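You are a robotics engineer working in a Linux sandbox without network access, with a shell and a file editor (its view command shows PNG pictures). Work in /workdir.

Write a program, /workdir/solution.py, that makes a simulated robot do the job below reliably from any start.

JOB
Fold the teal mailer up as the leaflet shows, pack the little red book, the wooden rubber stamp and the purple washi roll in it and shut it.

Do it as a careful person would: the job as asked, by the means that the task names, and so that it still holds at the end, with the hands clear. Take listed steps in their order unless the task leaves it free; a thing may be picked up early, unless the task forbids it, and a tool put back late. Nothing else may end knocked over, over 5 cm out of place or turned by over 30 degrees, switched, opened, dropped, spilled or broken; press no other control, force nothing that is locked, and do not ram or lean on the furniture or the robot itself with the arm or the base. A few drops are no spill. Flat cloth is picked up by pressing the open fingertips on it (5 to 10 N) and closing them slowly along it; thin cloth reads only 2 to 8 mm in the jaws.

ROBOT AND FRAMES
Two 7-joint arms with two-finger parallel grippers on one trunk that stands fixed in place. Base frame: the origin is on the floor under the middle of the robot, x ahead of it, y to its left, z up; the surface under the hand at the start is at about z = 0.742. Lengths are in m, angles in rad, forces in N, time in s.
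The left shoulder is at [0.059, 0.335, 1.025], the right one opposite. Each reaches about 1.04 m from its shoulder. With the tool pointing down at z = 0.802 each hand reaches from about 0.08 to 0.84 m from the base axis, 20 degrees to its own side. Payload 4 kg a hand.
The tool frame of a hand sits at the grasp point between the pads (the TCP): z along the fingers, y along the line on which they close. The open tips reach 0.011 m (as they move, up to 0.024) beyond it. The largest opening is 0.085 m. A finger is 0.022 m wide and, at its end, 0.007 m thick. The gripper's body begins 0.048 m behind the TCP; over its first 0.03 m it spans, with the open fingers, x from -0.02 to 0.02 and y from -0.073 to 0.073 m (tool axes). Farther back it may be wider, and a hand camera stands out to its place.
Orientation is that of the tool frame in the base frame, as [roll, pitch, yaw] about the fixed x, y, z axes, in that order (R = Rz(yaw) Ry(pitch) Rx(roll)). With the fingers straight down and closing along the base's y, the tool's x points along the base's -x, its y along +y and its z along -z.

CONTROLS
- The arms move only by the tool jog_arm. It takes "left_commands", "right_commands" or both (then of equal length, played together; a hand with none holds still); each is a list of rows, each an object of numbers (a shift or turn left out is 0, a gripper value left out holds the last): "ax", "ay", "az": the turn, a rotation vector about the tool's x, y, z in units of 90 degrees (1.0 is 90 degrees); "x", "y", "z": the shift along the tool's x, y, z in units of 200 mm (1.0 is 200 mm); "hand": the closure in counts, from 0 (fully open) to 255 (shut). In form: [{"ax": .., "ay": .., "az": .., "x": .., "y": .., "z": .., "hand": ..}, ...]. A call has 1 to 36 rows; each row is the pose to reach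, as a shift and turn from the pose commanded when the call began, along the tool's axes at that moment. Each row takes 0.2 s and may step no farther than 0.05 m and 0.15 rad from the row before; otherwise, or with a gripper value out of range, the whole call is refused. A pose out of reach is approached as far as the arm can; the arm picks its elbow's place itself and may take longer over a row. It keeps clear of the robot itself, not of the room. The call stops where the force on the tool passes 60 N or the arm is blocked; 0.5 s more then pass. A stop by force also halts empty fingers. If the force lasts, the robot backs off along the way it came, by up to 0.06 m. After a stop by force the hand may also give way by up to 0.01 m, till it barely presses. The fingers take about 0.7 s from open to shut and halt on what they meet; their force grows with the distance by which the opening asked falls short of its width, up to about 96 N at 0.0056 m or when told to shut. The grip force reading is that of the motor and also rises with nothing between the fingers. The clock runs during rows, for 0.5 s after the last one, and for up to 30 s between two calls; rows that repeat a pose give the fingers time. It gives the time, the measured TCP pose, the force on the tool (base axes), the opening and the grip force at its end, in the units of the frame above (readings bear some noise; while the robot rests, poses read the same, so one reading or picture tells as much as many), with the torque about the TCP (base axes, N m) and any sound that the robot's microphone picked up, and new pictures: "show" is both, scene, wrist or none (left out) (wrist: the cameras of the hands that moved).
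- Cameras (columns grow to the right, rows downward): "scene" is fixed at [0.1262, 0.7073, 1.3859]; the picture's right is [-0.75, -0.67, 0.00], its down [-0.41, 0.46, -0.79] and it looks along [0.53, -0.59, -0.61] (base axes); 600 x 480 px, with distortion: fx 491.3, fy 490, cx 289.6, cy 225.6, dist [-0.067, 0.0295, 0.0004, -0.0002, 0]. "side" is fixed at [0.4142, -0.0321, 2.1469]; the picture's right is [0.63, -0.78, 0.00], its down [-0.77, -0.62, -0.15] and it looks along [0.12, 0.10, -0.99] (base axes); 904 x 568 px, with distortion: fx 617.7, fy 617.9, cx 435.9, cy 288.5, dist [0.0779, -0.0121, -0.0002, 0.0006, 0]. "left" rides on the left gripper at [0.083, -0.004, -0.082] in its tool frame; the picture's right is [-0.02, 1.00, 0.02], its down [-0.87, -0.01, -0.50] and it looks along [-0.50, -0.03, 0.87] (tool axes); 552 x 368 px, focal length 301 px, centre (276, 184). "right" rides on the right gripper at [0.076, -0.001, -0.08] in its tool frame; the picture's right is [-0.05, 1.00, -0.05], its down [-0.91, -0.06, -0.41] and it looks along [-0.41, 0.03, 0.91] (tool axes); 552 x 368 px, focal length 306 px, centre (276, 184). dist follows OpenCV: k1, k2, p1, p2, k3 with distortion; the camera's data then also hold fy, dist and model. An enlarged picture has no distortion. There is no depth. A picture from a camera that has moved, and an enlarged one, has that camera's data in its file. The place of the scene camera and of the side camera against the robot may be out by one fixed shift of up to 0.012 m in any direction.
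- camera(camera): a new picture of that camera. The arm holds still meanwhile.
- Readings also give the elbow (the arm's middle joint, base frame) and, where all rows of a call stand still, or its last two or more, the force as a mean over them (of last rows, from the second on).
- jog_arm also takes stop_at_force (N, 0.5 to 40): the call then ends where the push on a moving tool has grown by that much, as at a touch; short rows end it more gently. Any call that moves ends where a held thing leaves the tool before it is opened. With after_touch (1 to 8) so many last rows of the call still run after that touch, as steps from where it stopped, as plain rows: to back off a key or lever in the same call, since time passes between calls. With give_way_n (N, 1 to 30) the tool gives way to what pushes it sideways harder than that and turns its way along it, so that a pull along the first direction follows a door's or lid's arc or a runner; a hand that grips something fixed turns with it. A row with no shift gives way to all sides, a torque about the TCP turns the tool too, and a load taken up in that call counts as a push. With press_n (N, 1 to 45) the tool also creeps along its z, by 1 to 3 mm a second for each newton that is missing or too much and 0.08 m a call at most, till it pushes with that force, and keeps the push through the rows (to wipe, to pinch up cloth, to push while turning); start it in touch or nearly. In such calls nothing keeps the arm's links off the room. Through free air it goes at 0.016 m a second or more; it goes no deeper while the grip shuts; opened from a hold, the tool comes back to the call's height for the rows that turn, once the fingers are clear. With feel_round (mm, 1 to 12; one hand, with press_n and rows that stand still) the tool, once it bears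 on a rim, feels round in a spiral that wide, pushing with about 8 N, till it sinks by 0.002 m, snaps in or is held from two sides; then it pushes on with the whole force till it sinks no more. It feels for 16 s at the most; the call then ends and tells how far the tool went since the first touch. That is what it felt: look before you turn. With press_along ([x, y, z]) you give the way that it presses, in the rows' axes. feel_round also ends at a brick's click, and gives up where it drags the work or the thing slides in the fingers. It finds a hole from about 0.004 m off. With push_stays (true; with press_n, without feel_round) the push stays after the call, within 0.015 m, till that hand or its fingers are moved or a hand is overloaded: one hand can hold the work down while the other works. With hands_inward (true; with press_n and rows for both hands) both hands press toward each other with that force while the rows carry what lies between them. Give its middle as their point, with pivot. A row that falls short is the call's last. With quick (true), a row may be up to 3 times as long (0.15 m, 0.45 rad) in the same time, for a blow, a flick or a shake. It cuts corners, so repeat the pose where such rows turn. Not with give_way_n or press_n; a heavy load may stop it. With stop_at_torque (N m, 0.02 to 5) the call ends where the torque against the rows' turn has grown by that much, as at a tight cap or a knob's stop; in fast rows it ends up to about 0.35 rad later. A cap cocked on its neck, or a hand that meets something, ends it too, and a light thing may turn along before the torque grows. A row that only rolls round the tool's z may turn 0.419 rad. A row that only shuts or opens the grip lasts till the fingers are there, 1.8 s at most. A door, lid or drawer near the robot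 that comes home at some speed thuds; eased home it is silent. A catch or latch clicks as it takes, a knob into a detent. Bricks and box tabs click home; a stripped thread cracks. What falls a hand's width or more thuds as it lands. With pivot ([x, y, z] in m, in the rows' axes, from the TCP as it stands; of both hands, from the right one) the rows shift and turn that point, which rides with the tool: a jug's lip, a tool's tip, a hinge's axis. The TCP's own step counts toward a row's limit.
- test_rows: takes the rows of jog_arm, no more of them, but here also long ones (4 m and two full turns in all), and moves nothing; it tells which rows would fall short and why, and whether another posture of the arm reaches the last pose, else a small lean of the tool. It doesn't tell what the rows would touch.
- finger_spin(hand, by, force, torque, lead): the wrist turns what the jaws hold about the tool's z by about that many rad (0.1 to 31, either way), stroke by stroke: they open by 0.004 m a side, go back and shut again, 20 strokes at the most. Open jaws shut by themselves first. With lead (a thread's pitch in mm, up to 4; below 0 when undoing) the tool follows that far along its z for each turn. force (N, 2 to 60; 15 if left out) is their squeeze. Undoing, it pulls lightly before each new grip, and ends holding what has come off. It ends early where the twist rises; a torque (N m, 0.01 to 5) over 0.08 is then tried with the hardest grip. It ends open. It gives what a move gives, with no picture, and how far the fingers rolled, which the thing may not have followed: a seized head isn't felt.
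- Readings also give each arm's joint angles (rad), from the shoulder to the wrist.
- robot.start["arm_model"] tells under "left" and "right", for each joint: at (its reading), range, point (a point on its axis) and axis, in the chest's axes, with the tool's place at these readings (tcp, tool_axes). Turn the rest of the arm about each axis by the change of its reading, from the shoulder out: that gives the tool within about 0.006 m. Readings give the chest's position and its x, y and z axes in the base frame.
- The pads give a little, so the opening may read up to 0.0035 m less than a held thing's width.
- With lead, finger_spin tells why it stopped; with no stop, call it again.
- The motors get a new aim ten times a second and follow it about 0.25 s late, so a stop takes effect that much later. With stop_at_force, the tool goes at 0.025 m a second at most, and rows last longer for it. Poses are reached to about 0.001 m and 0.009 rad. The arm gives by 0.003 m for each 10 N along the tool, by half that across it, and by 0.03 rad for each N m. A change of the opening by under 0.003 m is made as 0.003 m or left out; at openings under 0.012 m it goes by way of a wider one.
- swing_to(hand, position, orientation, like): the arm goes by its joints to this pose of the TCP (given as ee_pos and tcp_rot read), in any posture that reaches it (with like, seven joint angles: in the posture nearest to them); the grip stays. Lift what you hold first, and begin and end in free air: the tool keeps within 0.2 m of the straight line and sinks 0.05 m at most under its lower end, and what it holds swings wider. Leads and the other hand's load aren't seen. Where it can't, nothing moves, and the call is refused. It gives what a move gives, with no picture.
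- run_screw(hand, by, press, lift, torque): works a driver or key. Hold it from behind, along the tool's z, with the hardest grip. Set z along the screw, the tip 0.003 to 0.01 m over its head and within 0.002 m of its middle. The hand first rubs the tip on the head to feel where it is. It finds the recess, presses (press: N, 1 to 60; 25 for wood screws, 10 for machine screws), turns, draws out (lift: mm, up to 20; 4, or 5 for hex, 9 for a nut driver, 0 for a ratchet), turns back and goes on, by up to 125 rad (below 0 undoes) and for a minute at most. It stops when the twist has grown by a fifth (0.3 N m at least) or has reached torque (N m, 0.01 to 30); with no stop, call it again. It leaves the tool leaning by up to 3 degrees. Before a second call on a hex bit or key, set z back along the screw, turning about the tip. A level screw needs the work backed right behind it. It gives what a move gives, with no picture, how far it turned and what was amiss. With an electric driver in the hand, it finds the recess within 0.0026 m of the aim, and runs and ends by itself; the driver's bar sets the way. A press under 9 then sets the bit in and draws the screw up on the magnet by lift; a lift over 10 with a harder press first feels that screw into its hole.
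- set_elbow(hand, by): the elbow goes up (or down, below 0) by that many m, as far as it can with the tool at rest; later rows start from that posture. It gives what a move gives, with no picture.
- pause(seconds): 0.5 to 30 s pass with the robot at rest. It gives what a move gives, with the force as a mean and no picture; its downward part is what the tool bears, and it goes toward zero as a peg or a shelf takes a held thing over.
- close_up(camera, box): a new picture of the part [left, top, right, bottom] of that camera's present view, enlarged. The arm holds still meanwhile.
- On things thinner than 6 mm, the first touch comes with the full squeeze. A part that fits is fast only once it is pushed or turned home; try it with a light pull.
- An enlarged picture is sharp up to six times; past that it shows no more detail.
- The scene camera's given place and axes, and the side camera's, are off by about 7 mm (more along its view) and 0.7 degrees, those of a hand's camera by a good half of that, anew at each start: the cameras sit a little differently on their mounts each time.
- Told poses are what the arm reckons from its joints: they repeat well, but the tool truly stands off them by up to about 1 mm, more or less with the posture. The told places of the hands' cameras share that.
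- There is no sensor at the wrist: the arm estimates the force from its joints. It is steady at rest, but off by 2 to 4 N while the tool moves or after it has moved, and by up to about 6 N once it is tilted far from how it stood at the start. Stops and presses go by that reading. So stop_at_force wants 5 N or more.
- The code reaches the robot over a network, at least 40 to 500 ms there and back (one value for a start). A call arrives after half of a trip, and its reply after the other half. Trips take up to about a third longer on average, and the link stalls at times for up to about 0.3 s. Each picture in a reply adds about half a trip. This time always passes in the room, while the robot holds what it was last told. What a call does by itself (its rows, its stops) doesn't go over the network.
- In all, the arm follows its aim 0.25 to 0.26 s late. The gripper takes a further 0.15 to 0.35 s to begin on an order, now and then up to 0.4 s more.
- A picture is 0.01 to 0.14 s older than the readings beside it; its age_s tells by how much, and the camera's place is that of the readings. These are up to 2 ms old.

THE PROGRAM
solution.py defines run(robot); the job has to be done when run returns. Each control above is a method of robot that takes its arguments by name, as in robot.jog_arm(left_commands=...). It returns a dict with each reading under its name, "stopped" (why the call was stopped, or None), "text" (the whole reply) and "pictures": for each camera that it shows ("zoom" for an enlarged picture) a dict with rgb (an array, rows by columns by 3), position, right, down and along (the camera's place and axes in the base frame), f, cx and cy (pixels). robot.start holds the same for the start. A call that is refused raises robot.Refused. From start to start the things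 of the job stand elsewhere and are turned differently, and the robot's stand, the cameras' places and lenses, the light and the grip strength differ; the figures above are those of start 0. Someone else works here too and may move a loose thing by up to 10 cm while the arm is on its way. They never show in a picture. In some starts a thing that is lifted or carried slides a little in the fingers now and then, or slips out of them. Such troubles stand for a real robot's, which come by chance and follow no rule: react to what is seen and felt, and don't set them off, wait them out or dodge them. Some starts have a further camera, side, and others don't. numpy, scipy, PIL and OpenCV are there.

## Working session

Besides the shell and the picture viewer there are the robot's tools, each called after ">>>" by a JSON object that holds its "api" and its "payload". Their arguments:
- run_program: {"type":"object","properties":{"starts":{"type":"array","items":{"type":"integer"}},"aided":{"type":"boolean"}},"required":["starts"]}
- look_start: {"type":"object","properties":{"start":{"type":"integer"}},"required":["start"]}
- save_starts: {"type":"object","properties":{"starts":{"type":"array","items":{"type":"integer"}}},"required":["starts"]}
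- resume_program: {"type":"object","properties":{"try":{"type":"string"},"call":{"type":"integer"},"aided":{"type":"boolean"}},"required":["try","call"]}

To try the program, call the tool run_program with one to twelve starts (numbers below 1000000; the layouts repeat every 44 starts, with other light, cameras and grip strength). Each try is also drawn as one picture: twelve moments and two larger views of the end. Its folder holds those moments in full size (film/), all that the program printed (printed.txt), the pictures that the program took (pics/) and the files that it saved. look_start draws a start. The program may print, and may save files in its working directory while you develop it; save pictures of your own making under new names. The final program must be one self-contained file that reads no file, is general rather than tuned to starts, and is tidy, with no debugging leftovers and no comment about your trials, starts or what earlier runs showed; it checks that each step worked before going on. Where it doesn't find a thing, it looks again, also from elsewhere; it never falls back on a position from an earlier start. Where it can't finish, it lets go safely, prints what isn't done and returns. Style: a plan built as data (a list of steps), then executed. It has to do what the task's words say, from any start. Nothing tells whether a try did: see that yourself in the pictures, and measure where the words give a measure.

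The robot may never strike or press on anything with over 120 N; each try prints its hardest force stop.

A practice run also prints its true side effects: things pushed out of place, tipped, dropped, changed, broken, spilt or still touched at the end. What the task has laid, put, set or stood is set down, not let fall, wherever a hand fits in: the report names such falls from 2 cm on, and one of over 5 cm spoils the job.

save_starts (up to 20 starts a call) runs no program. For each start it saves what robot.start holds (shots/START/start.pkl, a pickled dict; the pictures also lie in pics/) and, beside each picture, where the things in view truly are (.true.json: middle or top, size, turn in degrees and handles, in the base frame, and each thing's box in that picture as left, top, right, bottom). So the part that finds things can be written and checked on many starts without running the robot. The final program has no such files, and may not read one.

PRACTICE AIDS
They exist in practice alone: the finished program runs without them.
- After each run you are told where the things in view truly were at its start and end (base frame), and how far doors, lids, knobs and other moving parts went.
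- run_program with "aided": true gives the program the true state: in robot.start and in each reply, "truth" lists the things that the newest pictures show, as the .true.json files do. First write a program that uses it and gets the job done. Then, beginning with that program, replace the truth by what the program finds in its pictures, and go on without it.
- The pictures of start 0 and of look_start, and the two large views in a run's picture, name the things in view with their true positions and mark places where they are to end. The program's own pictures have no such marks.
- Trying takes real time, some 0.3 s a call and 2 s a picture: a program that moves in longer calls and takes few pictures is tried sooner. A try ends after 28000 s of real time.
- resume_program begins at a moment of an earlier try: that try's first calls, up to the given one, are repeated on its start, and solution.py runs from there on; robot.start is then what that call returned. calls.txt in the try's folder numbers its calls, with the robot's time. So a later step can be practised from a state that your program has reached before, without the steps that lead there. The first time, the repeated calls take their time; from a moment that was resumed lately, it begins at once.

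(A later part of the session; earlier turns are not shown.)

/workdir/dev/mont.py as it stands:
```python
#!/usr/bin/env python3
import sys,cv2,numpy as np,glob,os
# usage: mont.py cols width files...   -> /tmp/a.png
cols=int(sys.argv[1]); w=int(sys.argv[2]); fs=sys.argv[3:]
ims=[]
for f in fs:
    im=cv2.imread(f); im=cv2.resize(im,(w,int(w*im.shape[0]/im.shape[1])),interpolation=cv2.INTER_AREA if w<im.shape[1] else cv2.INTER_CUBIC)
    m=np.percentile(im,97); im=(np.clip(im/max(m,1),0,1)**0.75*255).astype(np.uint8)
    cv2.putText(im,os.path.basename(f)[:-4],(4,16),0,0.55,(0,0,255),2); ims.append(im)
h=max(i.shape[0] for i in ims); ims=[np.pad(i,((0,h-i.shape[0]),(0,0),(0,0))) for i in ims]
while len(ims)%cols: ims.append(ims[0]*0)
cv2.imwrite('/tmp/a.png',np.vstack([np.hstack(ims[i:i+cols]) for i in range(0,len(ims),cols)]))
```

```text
truly, parts that move: teal mailer back wall turns from 90 (shut) to 0 (open) degrees: -0 at the start, -0 to 163.1 on the way, 90.8 at the end; teal mailer lid turns from 90 (shut) to 0 (open) degrees: -0 at the start, -26.4 to 91.5 on the way, 91.5 at the end; teal mailer left back ear turns from 90 (shut) to 0 (open) degrees: 0 at the start, -78.8 to 166.1 on the way, 89.5 at the end; teal mailer right back ear turns from 90 (shut) to 0 (open) degrees: 0 at the start, -78.8 to 161 on the way, 89.5 at the end; teal mailer left lid wing turns from 90 (shut) to 0 (open) degrees: 0 at the start, -0.2 to 158.3 on the way, 92.7 at the end; teal mailer left outer wall turns from 90 (shut) to 0 (open) degrees: -0 at the start, -0 to 90.4 on the way, 89.6 at the end; teal mailer right lid wing turns from 90 (shut) to 0 (open) degrees: 0 at the start, 0 to 160.6 on the way, 94 at the end; teal mailer right outer wall turns from 90 (shut) to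 0 (open) degrees: -0 at the start, -0 to 90.4 on the way, 89.6 at the end
The mailer is folded, packed and shut.

start 2023: the program ran to its end; ended at 872 s after 435 calls; force stops 0; side effects: none; picture: runs/076_start2023/film.png
truly, at the start (base frame, m): teal mailer middle [0.595, 0.197, 0.75], turned -122.0 degrees; little red book middle [0.63, -0.216, 0.761], turned -92.0 degrees; teal mailer inside top [0.599, 0.195, 0.751], turned -122.0 degrees; wooden rubber stamp middle [0.559, -0.186, 0.763], turned 79.0 degrees; purple washi roll middle [0.491, -0.19, 0.762], turned -136.0 degrees; teal mailer right front ear middle [0.452, 0.143, 0.75], turned to -0.0 degrees (shut 90.0, open 0.0); teal mailer right outer wall middle [0.525, 0.082, 0.75], turned to -0.0 degrees (shut 90.0, open 0.0); teal mailer right wall top middle [0.504, 0.048, 0.75], turned to 0.0 degrees (shut 90.0, open 0.0); teal mailer front wall middle [0.514, 0.247, 0.75], turned to 0.0 degrees (shut 90.0, open 0.0); order board middle [0.553, -0.197, 0.755], turned -96.0 degrees; teal mailer right inner wall middle [0.483, 0.015, 0.75], turned to 0.0 degrees (shut 90.0, open 0.0); teal mailer right back ear middle [0.612, 0.044, 0.75], turned to 0.0 degrees (shut 90.0, open 0.0); teal mailer back wall middle [0.677, 0.147, 0.75], turned to -0.0 degrees (shut 90.0, open 0.0); teal mailer left front ear middle [0.579, 0.35, 0.75], turned to -0.0 degrees (shut 90.0, open 0.0); teal mailer left outer wall middle [0.666, 0.312, 0.75], turned to -0.0 degrees (shut 90.0, open 0.0); teal mailer right lid wing middle [0.697, 0.001, 0.75], turned to 0.0 degrees (shut 90.0, open 0.0)
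truly, at the end (base frame, m): teal mailer middle [0.501, 0.2, 0.75], turned -90.0 degrees; little red book middle [0.502, 0.242, 0.759], turned 180.0 degrees; teal mailer inside top [0.505, 0.2, 0.751], turned -90.0 degrees; wooden rubber stamp middle [0.478, 0.173, 0.76], turned -90.0 degrees; purple washi roll middle [0.53, 0.171, 0.759], turned -105.0 degrees; teal mailer left wall top middle [0.501, 0.296, 0.823], turned to 91.0 degrees (shut 90.0, open 0.0); teal mailer right wall top middle [0.501, 0.105, 0.823], turned to 86.8 degrees (shut 90.0, open 0.0); teal mailer left lid wing middle [0.503, 0.285, 0.793], turned to 94.3 degrees (shut 90.0, open 0.0); teal mailer lid middle [0.502, 0.2, 0.821], turned to 91.5 degrees (shut 90.0, open 0.0); teal mailer left front ear middle [0.469, 0.296, 0.785], turned to 89.5 degrees (shut 90.0, open 0.0); teal mailer right back ear middle [0.533, 0.105, 0.785], turned to 89.5 degrees (shut 90.0, open 0.0); teal mailer left inner wall middle [0.501, 0.292, 0.787], turned to 88.5 degrees (shut 90.0, open 0.0); teal mailer left outer wall middle [0.501, 0.299, 0.787], turned to 89.6 degrees (shut 90.0, open 0.0); teal mailer right outer wall middle [0.501, 0.102, 0.787], turned to 89.6 degrees (shut 90.0, open 0.0); teal mailer right lid wing middle [0.503, 0.115, 0.793], turned to 92.8 degrees (shut 90.0, open 0.0); teal mailer left back ear middle [0.533, 0.296, 0.785], turned to 89.5 degrees (shut 90.0, open 0.0)
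truly, parts that move: teal mailer right front ear turns from 90 (shut) to 0 (open) degrees: -0 at the start, -77.9 to 171.8 on the way, 89.5 at the end; teal mailer right outer wall turns from 90 (shut) to 0 (open) degrees: -0 at the start, -0 to 90.3 on the way, 89.6 at the end; teal mailer right wall top turns from 90 (shut) to 0 (open) degrees: 0 at the start, -0.2 to 99.2 on the way, 86.8 at the end; teal mailer front wall turns from 90 (shut) to 0 (open) degrees: 0 at the start, 0 to 161.2 on the way, 89.4 at the end; teal mailer right inner wall turns from 90 (shut) to 0 (open) degrees: 0 at the start, 0 to 100.6 on the way, 92.6 at the end; teal mailer right back ear turns from 90 (shut) to 0 (open) degrees: 0 at the start, -78.8 to 158.8 on the way, 89.5 at the end; teal mailer back wall turns from 90 (shut) to 0 (open) degrees: -0 at the start, -0 to 162.8 on the way, 90.8 at the end; teal mailer left front ear turns from 90 (shut) to 0 (open) degrees: -0 at the start, -77.9 to 171.8 on the way, 89.5 at the end
The mailer is folded, packed and shut.
```

```bash
cd /workdir && cmp solution.py dev/final_076.py && echo same && ls runs | tail -15 && ls runs/076_start2012 && ls runs/076_start2012/pics | tail -40 && cat runs/076_start2012/printed.txt | tail -30
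```

```text
same
073_start2007
074_start2007
075_start2007
076_start2012
076_start2013
076_start2014
076_start2015
076_start2016
076_start2017
076_start2018
076_start2019
076_start2020
076_start2021
076_start2022
076_start2023
calls.txt
film
film.png
pics
printed.txt
solution.py
400_left.json
400_left.png
401_right.json
401_right.png
406_zoom.json
406_zoom.png
407_left.json
407_left.png
408_right.json
408_right.png
411_zoom.json
411_zoom.png
412_left.json
412_left.png
413_right.json
413_right.png
416_zoom.json
416_zoom.png
417_left.json
417_left.png
418_right.json
418_right.png
420_zoom.json
420_zoom.png
421_left.json
421_left.png
422_right.json
422_right.png
425_zoom.json
425_zoom.png
426_left.json
426_left.png
427_right.json
427_right.png
434_zoom.json
434_zoom.png
435_left.json
435_left.png
436_right.json
436_right.png
The mailer is folded, packed and shut.
```

View /workdir/runs/076_start2012/film.png

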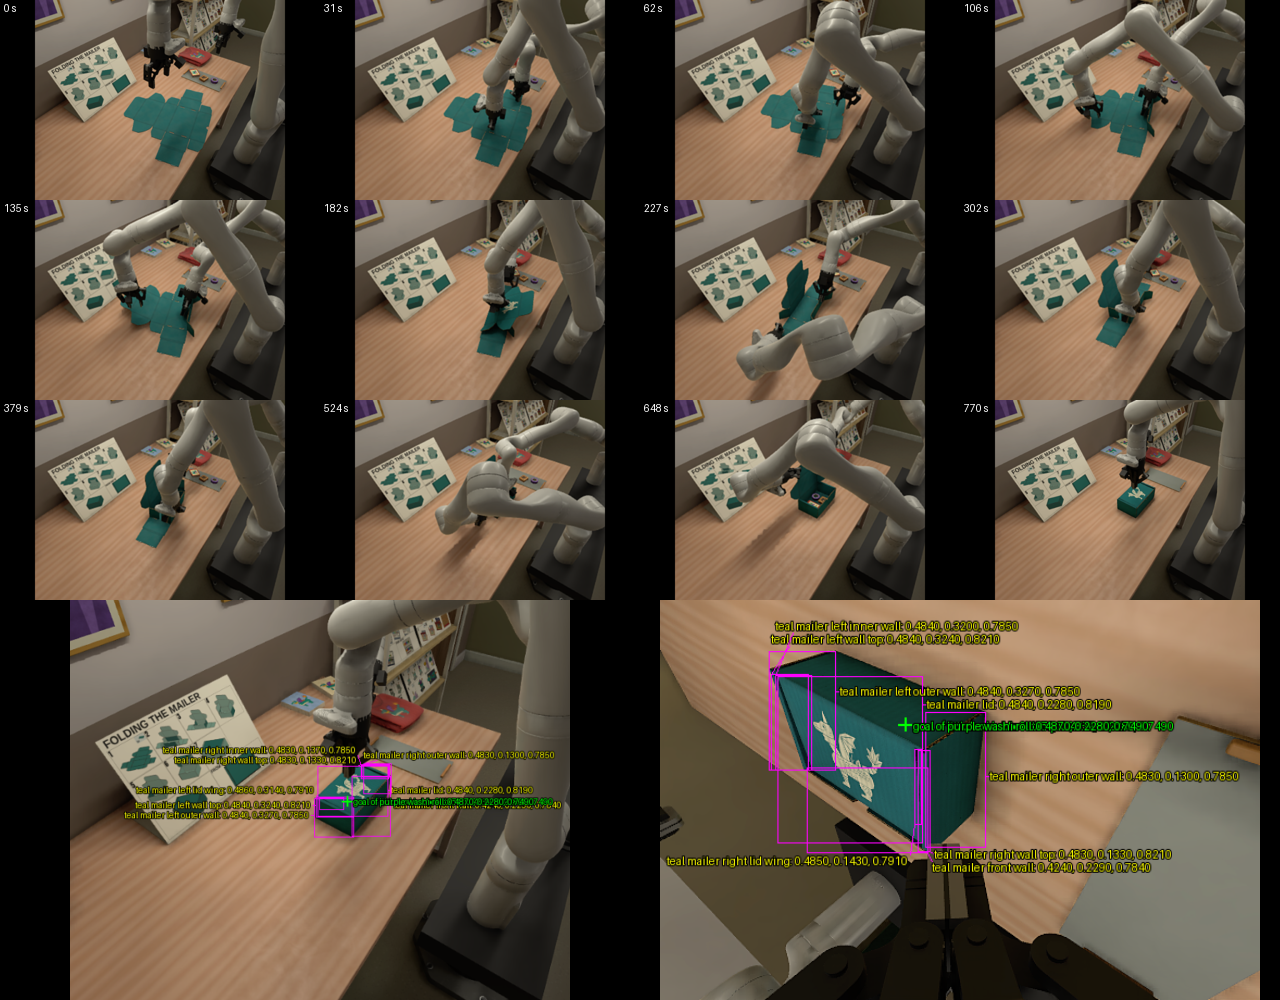

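```bash
cd /workdir && ls runs/076_start2012/film; ls runs/076_start2012/pics | grep png | tr '\n' ' '; tail -60 solution.py
```

```text
00_0s.png
01_31s.png
02_62s.png
03_106s.png
04_135s.png
05_182s.png
06_227s.png
07_302s.png
08_379s.png
09_524s.png
10_648s.png
11_770s.png
000_left.png 000_right.png 000_scene.png 000_side.png 005_zoom.png 006_left.png 007_right.png 010_zoom.png 011_left.png 012_right.png 020_zoom.png 021_left.png 022_right.png 026_zoom.png 027_left.png 028_right.png 037_zoom.png 038_left.png 039_right.png 051_zoom.png 052_left.png 053_right.png 064_zoom.png 065_left.png 066_right.png 073_zoom.png 074_left.png 075_right.png 084_zoom.png 085_left.png 086_right.png 091_zoom.png 092_left.png 093_right.png 101_zoom.png 102_left.png 103_right.png 122_zoom.png 123_left.png 124_right.png 129_zoom.png 130_left.png 131_right.png 134_zoom.png 135_left.png 136_right.png 139_zoom.png 140_left.png 141_right.png 143_zoom.png 144_left.png 145_right.png 150_zoom.png 151_left.png 152_right.png 157_zoom.png 158_left.png 159_right.png 165_zoom.png 166_left.png 167_right.png 169_zoom.png 170_left.png 172_right.png 177_zoom.png 178_left.png 179_right.png 184_zoom.png 185_left.png 186_right.png 188_zoom.png 189_left.png 190_right.png 194_zoom.png 195_left.png 196_right.png 198_zoom.png 199_left.png 200_right.png 204_zoom.png 206_left.png 207_right.png 210_zoom.png 211_left.png 212_right.png 221_zoom.png 222_left.png 223_right.png 228_zoom.png 229_left.png 231_right.png 233_zoom.png 234_left.png 235_right.png 239_zoom.png 240_left.png 241_right.png 245_zoom.png 246_left.png 247_right.png 254_zoom.png 255_left.png 256_right.png 260_zoom.png 261_left.png 262_right.png 268_right.png 270_right.png 275_right.png 279_zoom.png 280_left.png 281_right.png 282_right.png 293_right.png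 296_right.png 298_right.png 302_right.png 306_zoom.png 307_left.png 308_right.png 309_right.png 316_right.png 321_right.png 323_right.png 325_right.png 327_right.png 329_right.png 335_right.png 339_zoom.png 340_left.png 341_right.png 342_right.png 348_right.png 351_zoom.png 352_left.png 353_right.png 356_zoom.png 357_left.png 358_right.png 361_zoom.png 362_left.png 363_right.png 367_zoom.png 368_left.png 369_right.png 372_zoom.png 373_left.png 374_right.png 378_zoom.png 379_left.png 380_right.png 382_zoom.png 383_left.png 384_right.png 389_zoom.png 390_left.png 391_right.png 393_zoom.png 394_left.png 395_right.png 399_zoom.png 400_left.png 401_right.png 406_zoom.png 407_left.png 408_right.png 411_zoom.png 412_left.png 413_right.png 416_zoom.png 417_left.png 418_right.png 420_zoom.png 421_left.png 422_right.png 425_zoom.png 426_left.png 427_right.png 434_zoom.png 435_left.png 436_right.png     Step("take hold of the front wall", hold_front_wall, ["right"]),
    Step("draw the mailer out", place_mailer, [500, 230, 10, 305, 788]),
    Step("fold the left ears in", fold_ears, ["left"]),
    Step("change hands", hold_front_wall, ["left"]),
    Step("fold the right ears in", fold_ears, ["right"]),
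    Step("set the back wall upright", square_back_wall, ["right"]),
    Step("raise the right outer wall", raise_side, ["right"]),
    Step("roll the right inner wall in", roll_side, ["right"]),
    Step("change hands", hold_front_wall, ["right"]),
    Step("lean the lid back", lean_lid_back, ["left"]),
    Step("raise the left outer wall", raise_side, ["left"]),
    Step("roll the left inner wall in", roll_side, ["left"]),
    Step("draw the box to the tray", place_mailer, [490, 200, 0, 235, 700]),
    Step("let go of the front wall", leave_front_wall),
    Step("pack the book", pack, ["book"]),
    Step("pack the stamp", pack, ["stamp"]),
    Step("pack the washi roll", pack_under_lid, ["roll"]),
    Step("take hold of the lid", hold_flap, ["left"]),
    Step("fold the right wing in", fold_wing, ["right"]),
    Step("change hands", hold_flap, ["right"]),
    Step("fold the left wing in", fold_wing, ["left"]),
    Step("fold the tuck flap in", fold_flap),
    Step("change hands", take_ridge),
    Step("tuck the flap in", tuck_flap_in),
    Step("press the lid home", press_lid_home),
]


def let_go_safely(job, hand):
    """Set down whatever a hand carries, open its fingers and draw it clear."""
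    hands = job.hands
    hands.take_aim_from_reading(hand)
    if hand == "right" and holds(job) and hands.width(hand) > 12:
        hands.go(hand, hands.shifted(hand, -hands.tips(hand)[2] * Z), step=5, stop_at_force=7)
    opened = hands.shifted(hand, width=min(OPEN, hands.width(hand) + 10))
    hands.go(hand, opened, rest=5)
    hands.go(hand, drawn_back(opened, 20), step=5)
    hands.go(hand, drawn_back(opened, 80), moved(drawn_back(opened, 80), 60 * Z), step=5, stop_at_force=25)


def carry_out(job, step):
    for _ in range(2):
        with suppress(Missed):
            return step.action(job, *step.arguments)
    return step.action(job, *step.arguments)


def run(robot):
    job = Job(robot)
    for index, step in enumerate(PLAN):
        try:
            carry_out(job, step)
        except (Failed, robot.Refused) as trouble:
            print(f"Could not {step.what}: {trouble}.")
            print("Not done: " + "; ".join(left.what for left in PLAN[index:]) + ".")
            for hand in sorted(SIDE, key=lambda hand: hand == job.holder):
                with suppress(Failed, robot.Refused):
                    let_go_safely(job, hand)
            return
    print("The mailer is folded, packed and shut.")
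```

```bash
cd /workdir && python3 dev/mont.py 3 420 runs/076_start2012/pics/351_zoom.png runs/076_start2012/pics/348_right.png runs/076_start2012/pics/372_zoom.png runs/076_start2012/pics/399_zoom.png runs/076_start2012/pics/416_zoom.png runs/076_start2012/pics/434_zoom.png
```

```text
(no output)
```

View /tmp/a.png

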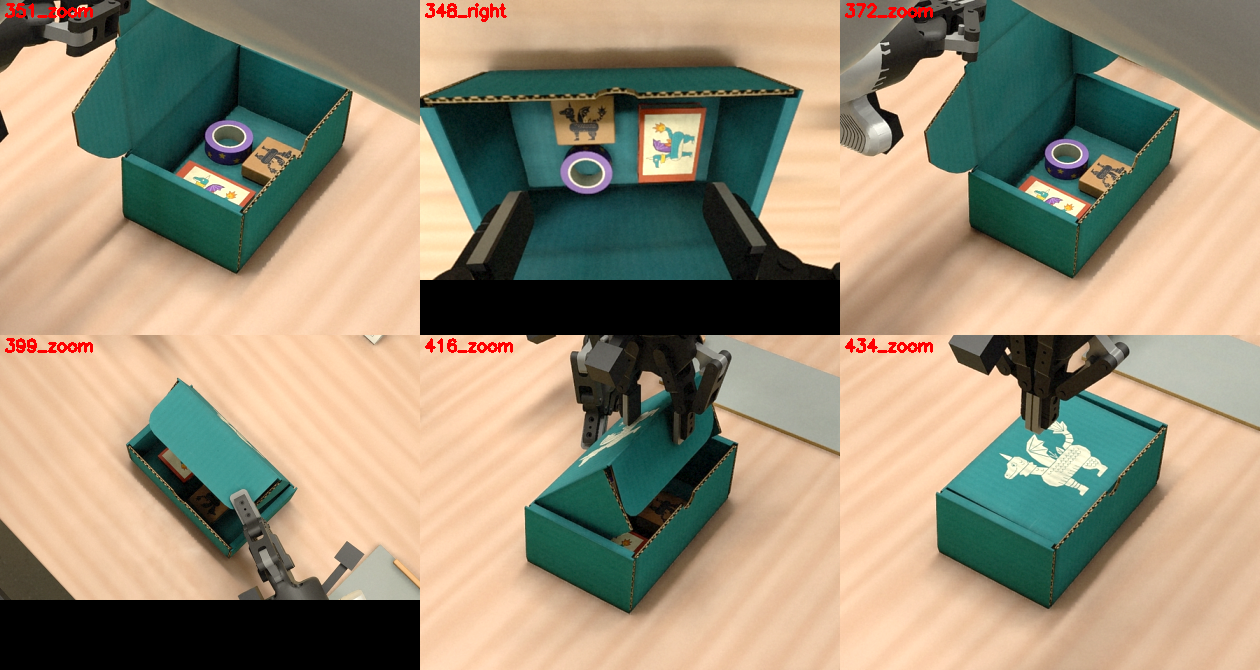

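>>> {"api": "run_program", "payload": {"starts": [2024,2025,2026,2027,2028,2029,2030,2031,2032,2033,2034,2035]}}

```text
start 2024: the program ran to its end; ended at 799 s after 382 calls; force stops 0; side effects: none; picture: runs/077_start2024/film.png
truly, at the start (base frame, m): teal mailer middle [0.489, 0.172, 0.743], turned -82.0 degrees; little red book middle [0.691, -0.164, 0.755], turned -112.0 degrees; teal mailer inside top [0.493, 0.172, 0.745], turned -82.0 degrees; wooden rubber stamp middle [0.609, -0.157, 0.756], turned -76.0 degrees; purple washi roll middle [0.526, -0.159, 0.755], turned 110.0 degrees; order board middle [0.607, -0.17, 0.748], turned -82.0 degrees; teal mailer front wall middle [0.395, 0.159, 0.743], turned to -0.0 degrees (shut 90.0, open 0.0); teal mailer right front ear middle [0.412, 0.039, 0.743], turned to -0.0 degrees (shut 90.0, open 0.0); teal mailer right inner wall middle [0.518, -0.04, 0.743], turned to 0.0 degrees (shut 90.0, open 0.0); teal mailer left front ear middle [0.38, 0.28, 0.743], turned to -0.0 degrees (shut 90.0, open 0.0); teal mailer right outer wall middle [0.507, 0.038, 0.743], turned to -0.0 degrees (shut 90.0, open 0.0); teal mailer back wall middle [0.584, 0.185, 0.743], turned to -0.0 degrees (shut 90.0, open 0.0); teal mailer left outer wall middle [0.471, 0.306, 0.743], turned to -0.0 degrees (shut 90.0, open 0.0); teal mailer right wall top middle [0.513, -0.001, 0.743], turned to 0.0 degrees (shut 90.0, open 0.0); teal mailer right back ear middle [0.599, 0.064, 0.743], turned to 0.0 degrees (shut 90.0, open 0.0); teal mailer left wall top middle [0.466, 0.345, 0.743], turned to 0.0 degrees (shut 90.0, open 0.0)
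truly, at the end (base frame, m): teal mailer middle [0.498, 0.197, 0.743], turned -90.0 degrees; little red book middle [0.5, 0.241, 0.752], turned 0.0 degrees; teal mailer inside top [0.502, 0.197, 0.745], turned -90.0 degrees; wooden rubber stamp middle [0.472, 0.17, 0.753], turned -90.0 degrees; purple washi roll middle [0.527, 0.168, 0.752], turned 139.0 degrees; teal mailer left wall top middle [0.497, 0.293, 0.816], turned to 88.2 degrees (shut 90.0, open 0.0); teal mailer right wall top middle [0.498, 0.102, 0.816], turned to 87.6 degrees (shut 90.0, open 0.0); teal mailer left lid wing middle [0.499, 0.282, 0.787], turned to 94.4 degrees (shut 90.0, open 0.0); teal mailer lid middle [0.498, 0.197, 0.814], turned to 91.5 degrees (shut 90.0, open 0.0); teal mailer left front ear middle [0.465, 0.292, 0.779], turned to 89.5 degrees (shut 90.0, open 0.0); teal mailer right back ear middle [0.53, 0.102, 0.778], turned to 89.5 degrees (shut 90.0, open 0.0); teal mailer left inner wall middle [0.497, 0.289, 0.78], turned to 91.2 degrees (shut 90.0, open 0.0); teal mailer left outer wall middle [0.497, 0.296, 0.78], turned to 89.6 degrees (shut 90.0, open 0.0); teal mailer right outer wall middle [0.498, 0.099, 0.78], turned to 89.6 degrees (shut 90.0, open 0.0); teal mailer right lid wing middle [0.5, 0.112, 0.787], turned to 94.0 degrees (shut 90.0, open 0.0); teal mailer left back ear middle [0.529, 0.293, 0.778], turned to 89.5 degrees (shut 90.0, open 0.0)
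truly, parts that move: teal mailer front wall turns from 90 (shut) to 0 (open) degrees: -0 at the start, -0 to 161.6 on the way, 89.4 at the end; teal mailer right front ear turns from 90 (shut) to 0 (open) degrees: -0 at the start, -78.9 to 171.9 on the way, 89.5 at the end; teal mailer right inner wall turns from 90 (shut) to 0 (open) degrees: 0 at the start, 0 to 108.1 on the way, 91.8 at the end; teal mailer left front ear turns from 90 (shut) to 0 (open) degrees: -0 at the start, -78.9 to 169.7 on the way, 89.5 at the end; teal mailer right outer wall turns from 90 (shut) to 0 (open) degrees: -0 at the start, -0 to 90.4 on the way, 89.6 at the end; teal mailer back wall turns from 90 (shut) to 0 (open) degrees: -0 at the start, -0 to 163 on the way, 90.8 at the end; teal mailer left outer wall turns from 90 (shut) to 0 (open) degrees: -0 at the start, -0 to 90.4 on the way, 89.6 at the end; teal mailer right wall top turns from 90 (shut) to 0 (open) degrees: 0 at the start, -0.4 to 99.1 on the way, 87.6 at the end
The mailer is folded, packed and shut.

start 2025: the program ran to its end; ended at 783 s after 386 calls; force stops 0; side effects: none; picture: runs/077_start2025/film.png
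truly, at the start (base frame, m): teal mailer middle [0.36, 0.229, 0.746], turned -94.0 degrees; little red book middle [0.622, -0.112, 0.758], turned -27.0 degrees; teal mailer inside top [0.364, 0.228, 0.747], turned -94.0 degrees; wooden rubber stamp middle [0.436, -0.136, 0.759], turned -70.0 degrees; purple washi roll middle [0.531, -0.139, 0.759], turned -78.0 degrees; order board middle [0.536, -0.122, 0.751], turned -84.0 degrees; folded red t-shirt middle [0.655, -0.315, 0.774]; folded red t-shirt middle [0.662, -0.309, 0.754]; teal mailer back wall middle [0.456, 0.222, 0.746], turned to -0.0 degrees (shut 90.0, open 0.0); teal mailer right back ear middle [0.446, 0.101, 0.746], turned to 0.0 degrees (shut 90.0, open 0.0); teal mailer right inner wall middle [0.346, 0.015, 0.746], turned to 0.0 degrees (shut 90.0, open 0.0); teal mailer right outer wall middle [0.351, 0.094, 0.746], turned to -0.0 degrees (shut 90.0, open 0.0); teal mailer lid middle [0.549, 0.216, 0.746], turned to -0.0 degrees (shut 90.0, open 0.0); teal mailer right lid wing middle [0.541, 0.102, 0.746], turned to 0.0 degrees (shut 90.0, open 0.0); teal mailer left back ear middle [0.462, 0.343, 0.746], turned to 0.0 degrees (shut 90.0, open 0.0); teal mailer front wall middle [0.265, 0.235, 0.746], turned to -0.0 degrees (shut 90.0, open 0.0)
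truly, at the end (base frame, m): teal mailer middle [0.493, 0.206, 0.746], turned -89.0 degrees; little red book middle [0.496, 0.25, 0.755], turned 0.0 degrees; wooden rubber stamp middle [0.468, 0.179, 0.756], turned -89.0 degrees; purple washi roll middle [0.52, 0.177, 0.756], turned -46.0 degrees; teal mailer left wall top middle [0.492, 0.301, 0.819], turned to 87.9 degrees (shut 90.0, open 0.0); teal mailer right wall top middle [0.494, 0.11, 0.819], turned to 86.8 degrees (shut 90.0, open 0.0); teal mailer left lid wing middle [0.493, 0.292, 0.789], turned to 91.8 degrees (shut 90.0, open 0.0); teal mailer lid middle [0.493, 0.206, 0.816], turned to 91.5 degrees (shut 90.0, open 0.0); teal mailer left front ear middle [0.459, 0.3, 0.781], turned to 89.5 degrees (shut 90.0, open 0.0); teal mailer right back ear middle [0.526, 0.111, 0.78], turned to 89.5 degrees (shut 90.0, open 0.0); teal mailer left inner wall middle [0.492, 0.297, 0.783], turned to 91.5 degrees (shut 90.0, open 0.0); teal mailer left outer wall middle [0.492, 0.304, 0.782], turned to 89.6 degrees (shut 90.0, open 0.0); teal mailer right outer wall middle [0.494, 0.107, 0.782], turned to 89.6 degrees (shut 90.0, open 0.0); teal mailer left back ear middle [0.524, 0.301, 0.78], turned to 89.5 degrees (shut 90.0, open 0.0); teal mailer right lid wing middle [0.495, 0.121, 0.789], turned to 94.3 degrees (shut 90.0, open 0.0); teal mailer right inner wall middle [0.494, 0.114, 0.783], turned to 92.6 degrees (shut 90.0, open 0.0)
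truly, parts that move: teal mailer back wall turns from 90 (shut) to 0 (open) degrees: -0 at the start, -0 to 163.2 on the way, 90.8 at the end; teal mailer right back ear turns from 90 (shut) to 0 (open) degrees: 0 at the start, -78.8 to 162 on the way, 89.5 at the end; teal mailer right inner wall turns from 90 (shut) to 0 (open) degrees: 0 at the start, 0 to 109.8 on the way, 92.6 at the end; teal mailer right outer wall turns from 90 (shut) to 0 (open) degrees: -0 at the start, -0 to 90.4 on the way, 89.6 at the end; teal mailer lid turns from 90 (shut) to 0 (open) degrees: -0 at the start, -26.6 to 91.5 on the way, 91.5 at the end; teal mailer right lid wing turns from 90 (shut) to 0 (open) degrees: 0 at the start, 0 to 161.1 on the way, 94.3 at the end; teal mailer left back ear turns from 90 (shut) to 0 (open) degrees: 0 at the start, -78.8 to 163.6 on the way, 89.5 at the end; teal mailer front wall turns from 90 (shut) to 0 (open) degrees: -0 at the start, -0 to 161.7 on the way, 89.4 at the end
The mailer is folded, packed and shut.

start 2026: the program ran to its end; ended at 871 s after 393 calls; force stops 0; side effects: none; picture: runs/077_start2026/film.png
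truly, at the start (base frame, m): teal mailer middle [0.419, 0.356, 0.742], turned -47.0 degrees; little red book middle [0.657, -0.078, 0.754], turned -87.0 degrees; teal mailer inside top [0.422, 0.359, 0.744], turned -47.0 degrees; wooden rubber stamp middle [0.58, -0.057, 0.755], turned -4.0 degrees; purple washi roll middle [0.468, -0.072, 0.755], turned 87.0 degrees; teal mailer back wall middle [0.489, 0.422, 0.742], turned to -0.0 degrees (shut 90.0, open 0.0); order board middle [0.568, -0.068, 0.747], turned -87.0 degrees; teal mailer right back ear middle [0.571, 0.331, 0.742], turned to 0.0 degrees (shut 90.0, open 0.0); teal mailer lid middle [0.558, 0.485, 0.742], turned to -0.0 degrees (shut 90.0, open 0.0); teal mailer left back ear middle [0.405, 0.509, 0.742], turned to 0.0 degrees (shut 90.0, open 0.0); teal mailer right outer wall middle [0.511, 0.257, 0.742], turned to -0.0 degrees (shut 90.0, open 0.0); teal mailer right lid wing middle [0.636, 0.401, 0.742], turned to 0.0 degrees (shut 90.0, open 0.0); teal mailer left outer wall middle [0.327, 0.455, 0.742], turned to -0.0 degrees (shut 90.0, open 0.0); teal mailer front wall middle [0.349, 0.292, 0.742], turned to 0.0 degrees (shut 90.0, open 0.0); teal mailer left lid wing middle [0.48, 0.569, 0.742], turned to 0.0 degrees (shut 90.0, open 0.0); teal mailer right wall top middle [0.538, 0.228, 0.742], turned to 0.0 degrees (shut 90.0, open 0.0)
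truly, at the end (base frame, m): teal mailer middle [0.485, 0.223, 0.742], turned -91.0 degrees; little red book middle [0.488, 0.266, 0.751], turned 180.0 degrees; teal mailer inside top [0.489, 0.223, 0.744], turned -91.0 degrees; wooden rubber stamp middle [0.455, 0.196, 0.752], turned 89.0 degrees; purple washi roll middle [0.51, 0.193, 0.752], turned 116.0 degrees; teal mailer left wall top middle [0.486, 0.318, 0.815], turned to 86.9 degrees (shut 90.0, open 0.0); teal mailer right wall top middle [0.484, 0.128, 0.815], turned to 88.3 degrees (shut 90.0, open 0.0); teal mailer left lid wing middle [0.487, 0.309, 0.786], turned to 93.0 degrees (shut 90.0, open 0.0); teal mailer lid middle [0.485, 0.223, 0.813], turned to 91.5 degrees (shut 90.0, open 0.0); teal mailer left front ear middle [0.453, 0.318, 0.778], turned to 89.5 degrees (shut 90.0, open 0.0); teal mailer right back ear middle [0.516, 0.128, 0.777], turned to 89.5 degrees (shut 90.0, open 0.0); teal mailer left inner wall middle [0.486, 0.314, 0.78], turned to 92.5 degrees (shut 90.0, open 0.0); teal mailer left outer wall middle [0.486, 0.322, 0.779], turned to 89.6 degrees (shut 90.0, open 0.0); order board middle [0.568, -0.068, 0.747], turned -87.0 degrees; teal mailer right outer wall middle [0.484, 0.124, 0.779], turned to 89.6 degrees (shut 90.0, open 0.0); teal mailer right lid wing middle [0.486, 0.138, 0.786], turned to 93.2 degrees (shut 90.0, open 0.0)
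truly, parts that move: teal mailer back wall turns from 90 (shut) to 0 (open) degrees: -0 at the start, -0 to 163.2 on the way, 90.8 at the end; teal mailer right back ear turns from 90 (shut) to 0 (open) degrees: 0 at the start, -78.8 to 161.6 on the way, 89.5 at the end; teal mailer lid turns from 90 (shut) to 0 (open) degrees: -0 at the start, -26.5 to 91.5 on the way, 91.5 at the end; teal mailer left back ear turns from 90 (shut) to 0 (open) degrees: 0 at the start, -78.8 to 163.6 on the way, 89.5 at the end; teal mailer right outer wall turns from 90 (shut) to 0 (open) degrees: -0 at the start, -0 to 90.4 on the way, 89.6 at the end; teal mailer right lid wing turns from 90 (shut) to 0 (open) degrees: 0 at the start, 0 to 158.7 on the way, 93.2 at the end; teal mailer left outer wall turns from 90 (shut) to 0 (open) degrees: -0 at the start, -0 to 90.4 on the way, 89.6 at the end; teal mailer front wall turns from 90 (shut) to 0 (open) degrees: 0 at the start, 0 to 161.3 on the way, 89.4 at the end
The mailer is folded, packed and shut.

start 2027: the program ran to its end; ended at 875 s after 417 calls; force stops 0; side effects: none; picture: runs/077_start2027/film.png
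truly, at the start (base frame, m): teal mailer middle [0.447, 0.3, 0.739], turned -115.0 degrees; little red book middle [0.57, -0.097, 0.751], turned -175.0 degrees; teal mailer inside top [0.451, 0.298, 0.74], turned -115.0 degrees; wooden rubber stamp middle [0.481, -0.113, 0.752], turned 85.0 degrees; purple washi roll middle [0.397, -0.117, 0.752], turned 18.0 degrees; order board middle [0.491, -0.119, 0.744], turned -88.0 degrees; teal mailer left outer wall middle [0.505, 0.421, 0.739], turned to -0.0 degrees (shut 90.0, open 0.0); teal mailer left back ear middle [0.584, 0.369, 0.739], turned to 0.0 degrees (shut 90.0, open 0.0); teal mailer back wall middle [0.534, 0.258, 0.739], turned to -0.0 degrees (shut 90.0, open 0.0); teal mailer left wall top middle [0.522, 0.457, 0.739], turned to 0.0 degrees (shut 90.0, open 0.0); folded red t-shirt middle [0.649, -0.32, 0.767]; teal mailer left front ear middle [0.414, 0.45, 0.739], turned to -0.0 degrees (shut 90.0, open 0.0); teal mailer left inner wall middle [0.539, 0.493, 0.739], turned to 0.0 degrees (shut 90.0, open 0.0); folded red t-shirt middle [0.655, -0.314, 0.747]; teal mailer left lid wing middle [0.667, 0.322, 0.739], turned to 0.0 degrees (shut 90.0, open 0.0); teal mailer front wall middle [0.361, 0.34, 0.739], turned to 0.0 degrees (shut 90.0, open 0.0)
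truly, at the end (base frame, m): teal mailer middle [0.501, 0.195, 0.739], turned -90.0 degrees; little red book middle [0.505, 0.24, 0.748], turned 1.0 degrees; teal mailer inside top [0.505, 0.195, 0.74], turned -90.0 degrees; wooden rubber stamp middle [0.478, 0.17, 0.749], turned 91.0 degrees; purple washi roll middle [0.53, 0.168, 0.749], turned 48.0 degrees; teal mailer left wall top middle [0.501, 0.29, 0.812], turned to 88.4 degrees (shut 90.0, open 0.0); teal mailer right wall top middle [0.501, 0.1, 0.812], turned to 88.2 degrees (shut 90.0, open 0.0); teal mailer left lid wing middle [0.502, 0.281, 0.784], turned to 93.6 degrees (shut 90.0, open 0.0); teal mailer lid middle [0.502, 0.195, 0.811], turned to 89.9 degrees (shut 90.0, open 0.0); teal mailer left front ear middle [0.468, 0.29, 0.774], turned to 89.6 degrees (shut 90.0, open 0.0); teal mailer right back ear middle [0.533, 0.1, 0.774], turned to 89.5 degrees (shut 90.0, open 0.0); teal mailer left inner wall middle [0.501, 0.287, 0.776], turned to 91.1 degrees (shut 90.0, open 0.0); teal mailer left outer wall middle [0.501, 0.294, 0.776], turned to 89.6 degrees (shut 90.0, open 0.0); teal mailer right outer wall middle [0.501, 0.097, 0.776], turned to 89.6 degrees (shut 90.0, open 0.0); teal mailer right lid wing middle [0.502, 0.109, 0.784], turned to 92.4 degrees (shut 90.0, open 0.0); teal mailer left back ear middle [0.533, 0.29, 0.774], turned to 89.5 degrees (shut 90.0, open 0.0)
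truly, parts that move: teal mailer left outer wall turns from 90 (shut) to 0 (open) degrees: -0 at the start, -0 to 90.4 on the way, 89.6 at the end; teal mailer left back ear turns from 90 (shut) to 0 (open) degrees: 0 at the start, -52.8 to 161.9 on the way, 89.5 at the end; teal mailer back wall turns from 90 (shut) to 0 (open) degrees: -0 at the start, -0 to 155.8 on the way, 90.9 at the end; teal mailer left wall top turns from 90 (shut) to 0 (open) degrees: 0 at the start, 0 to 99.2 on the way, 88.4 at the end; teal mailer left front ear turns from 90 (shut) to 0 (open) degrees: -0 at the start, -78.9 to 171.7 on the way, 89.6 at the end; teal mailer left inner wall turns from 90 (shut) to 0 (open) degrees: 0 at the start, 0 to 99.1 on the way, 91.1 at the end; teal mailer left lid wing turns from 90 (shut) to 0 (open) degrees: 0 at the start, 0 to 159.9 on the way, 93.6 at the end; teal mailer front wall turns from 90 (shut) to 0 (open) degrees: 0 at the start, 0 to 161.6 on the way, 89.4 at the end
The mailer is folded, packed and shut.

start 2028: the program ran to its end; ended at 714 s after 388 calls; force stops 0; side effects: none; picture: runs/077_start2028/film.png
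truly, at the start (base frame, m): teal mailer middle [0.499, 0.203, 0.739], turned -116.0 degrees; little red book middle [0.529, -0.239, 0.751], turned 22.0 degrees; teal mailer inside top [0.502, 0.201, 0.741], turned -116.0 degrees; wooden rubber stamp middle [0.439, -0.234, 0.752], turned 65.0 degrees; purple washi roll middle [0.37, -0.235, 0.751], turned -155.0 degrees; teal mailer back wall middle [0.585, 0.161, 0.739], turned to -0.0 degrees (shut 90.0, open 0.0); teal mailer right back ear middle [0.531, 0.053, 0.739], turned to 0.0 degrees (shut 90.0, open 0.0); teal mailer right outer wall middle [0.44, 0.081, 0.739], turned to -0.0 degrees (shut 90.0, open 0.0); teal mailer right wall top middle [0.423, 0.045, 0.739], turned to 0.0 degrees (shut 90.0, open 0.0); teal mailer front wall middle [0.413, 0.244, 0.739], turned to 0.0 degrees (shut 90.0, open 0.0); teal mailer lid middle [0.67, 0.121, 0.739], turned to -0.0 degrees (shut 90.0, open 0.0); order board middle [0.454, -0.226, 0.745], turned -92.0 degrees; teal mailer right lid wing middle [0.62, 0.018, 0.739], turned to 0.0 degrees (shut 90.0, open 0.0); teal mailer left back ear middle [0.636, 0.271, 0.739], turned to 0.0 degrees (shut 90.0, open 0.0); teal mailer right inner wall middle [0.406, 0.01, 0.739], turned to 0.0 degrees (shut 90.0, open 0.0); teal mailer left outer wall middle [0.557, 0.324, 0.739], turned to -0.0 degrees (shut 90.0, open 0.0)
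truly, at the end (base frame, m): teal mailer middle [0.502, 0.199, 0.739], turned -89.0 degrees; little red book middle [0.508, 0.243, 0.748], turned 179.0 degrees; teal mailer inside top [0.506, 0.199, 0.741], turned -89.0 degrees; wooden rubber stamp middle [0.476, 0.172, 0.749], turned 91.0 degrees; purple washi roll middle [0.531, 0.169, 0.748], turned -124.0 degrees; teal mailer left wall top middle [0.501, 0.294, 0.812], turned to 88.6 degrees (shut 90.0, open 0.0); teal mailer right wall top middle [0.503, 0.104, 0.812], turned to 87.9 degrees (shut 90.0, open 0.0); teal mailer left lid wing middle [0.503, 0.285, 0.783], turned to 93.1 degrees (shut 90.0, open 0.0); teal mailer lid middle [0.503, 0.199, 0.81], turned to 91.5 degrees (shut 90.0, open 0.0); teal mailer left front ear middle [0.469, 0.294, 0.775], turned to 89.5 degrees (shut 90.0, open 0.0); teal mailer left inner wall middle [0.502, 0.29, 0.776], turned to 90.8 degrees (shut 90.0, open 0.0); teal mailer left outer wall middle [0.501, 0.298, 0.776], turned to 89.6 degrees (shut 90.0, open 0.0); teal mailer right outer wall middle [0.503, 0.1, 0.776], turned to 89.6 degrees (shut 90.0, open 0.0); teal mailer right lid wing middle [0.505, 0.113, 0.783], turned to 92.6 degrees (shut 90.0, open 0.0); teal mailer right inner wall middle [0.503, 0.108, 0.777], turned to 91.5 degrees (shut 90.0, open 0.0); teal mailer left back ear middle [0.533, 0.294, 0.774], turned to 89.5 degrees (shut 90.0, open 0.0)
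truly, parts that move: teal mailer back wall turns from 90 (shut) to 0 (open) degrees: -0 at the start, -0 to 163.2 on the way, 90.8 at the end; teal mailer right back ear turns from 90 (shut) to 0 (open) degrees: 0 at the start, -78.8 to 160.8 on the way, 89.5 at the end; teal mailer right outer wall turns from 90 (shut) to 0 (open) degrees: -0 at the start, -0 to 90.4 on the way, 89.6 at the end; teal mailer right wall top turns from 90 (shut) to 0 (open) degrees: 0 at the start, -0.4 to 99.1 on the way, 87.9 at the end; teal mailer front wall turns from 90 (shut) to 0 (open) degrees: 0 at the start, 0 to 161.7 on the way, 89.4 at the end; teal mailer lid turns from 90 (shut) to 0 (open) degrees: -0 at the start, -26.6 to 91.5 on the way, 91.5 at the end; teal mailer right lid wing turns from 90 (shut) to 0 (open) degrees: 0 at the start, 0 to 159.4 on the way, 92.6 at the end; teal mailer left back ear turns from 90 (shut) to 0 (open) degrees: 0 at the start, -78.8 to 165.5 on the way, 89.5 at the end
The mailer is folded, packed and shut.

start 2029: the program ran to its end; ended at 693 s after 389 calls; force stops 0; side effects: none; picture: runs/077_start2029/film.png
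truly, at the start (base frame, m): teal mailer middle [0.394, 0.298, 0.747], turned -110.0 degrees; little red book middle [0.528, -0.17, 0.759], turned 85.0 degrees; teal mailer inside top [0.398, 0.297, 0.748], turned -110.0 degrees; wooden rubber stamp middle [0.442, -0.129, 0.76], turned 106.0 degrees; purple washi roll middle [0.344, -0.139, 0.759], turned 135.0 degrees; order board middle [0.445, -0.152, 0.752], turned -93.0 degrees; teal mailer back wall middle [0.484, 0.265, 0.747], turned to -0.0 degrees (shut 90.0, open 0.0); teal mailer left back ear middle [0.524, 0.38, 0.747], turned to 0.0 degrees (shut 90.0, open 0.0); teal mailer lid middle [0.572, 0.233, 0.747], turned to -0.0 degrees (shut 90.0, open 0.0); teal mailer left lid wing middle [0.611, 0.34, 0.747], turned to 0.0 degrees (shut 90.0, open 0.0); teal mailer left outer wall middle [0.44, 0.425, 0.747], turned to -0.0 degrees (shut 90.0, open 0.0); teal mailer right back ear middle [0.441, 0.152, 0.747], turned to 0.0 degrees (shut 90.0, open 0.0); teal mailer left wall top middle [0.454, 0.462, 0.747], turned to 0.0 degrees (shut 90.0, open 0.0); teal mailer right lid wing middle [0.532, 0.126, 0.747], turned to 0.0 degrees (shut 90.0, open 0.0); teal mailer tuck flap middle [0.657, 0.202, 0.747], turned to -0.0 degrees (shut 90.0, open 0.0); folded red t-shirt middle [0.644, -0.324, 0.775]
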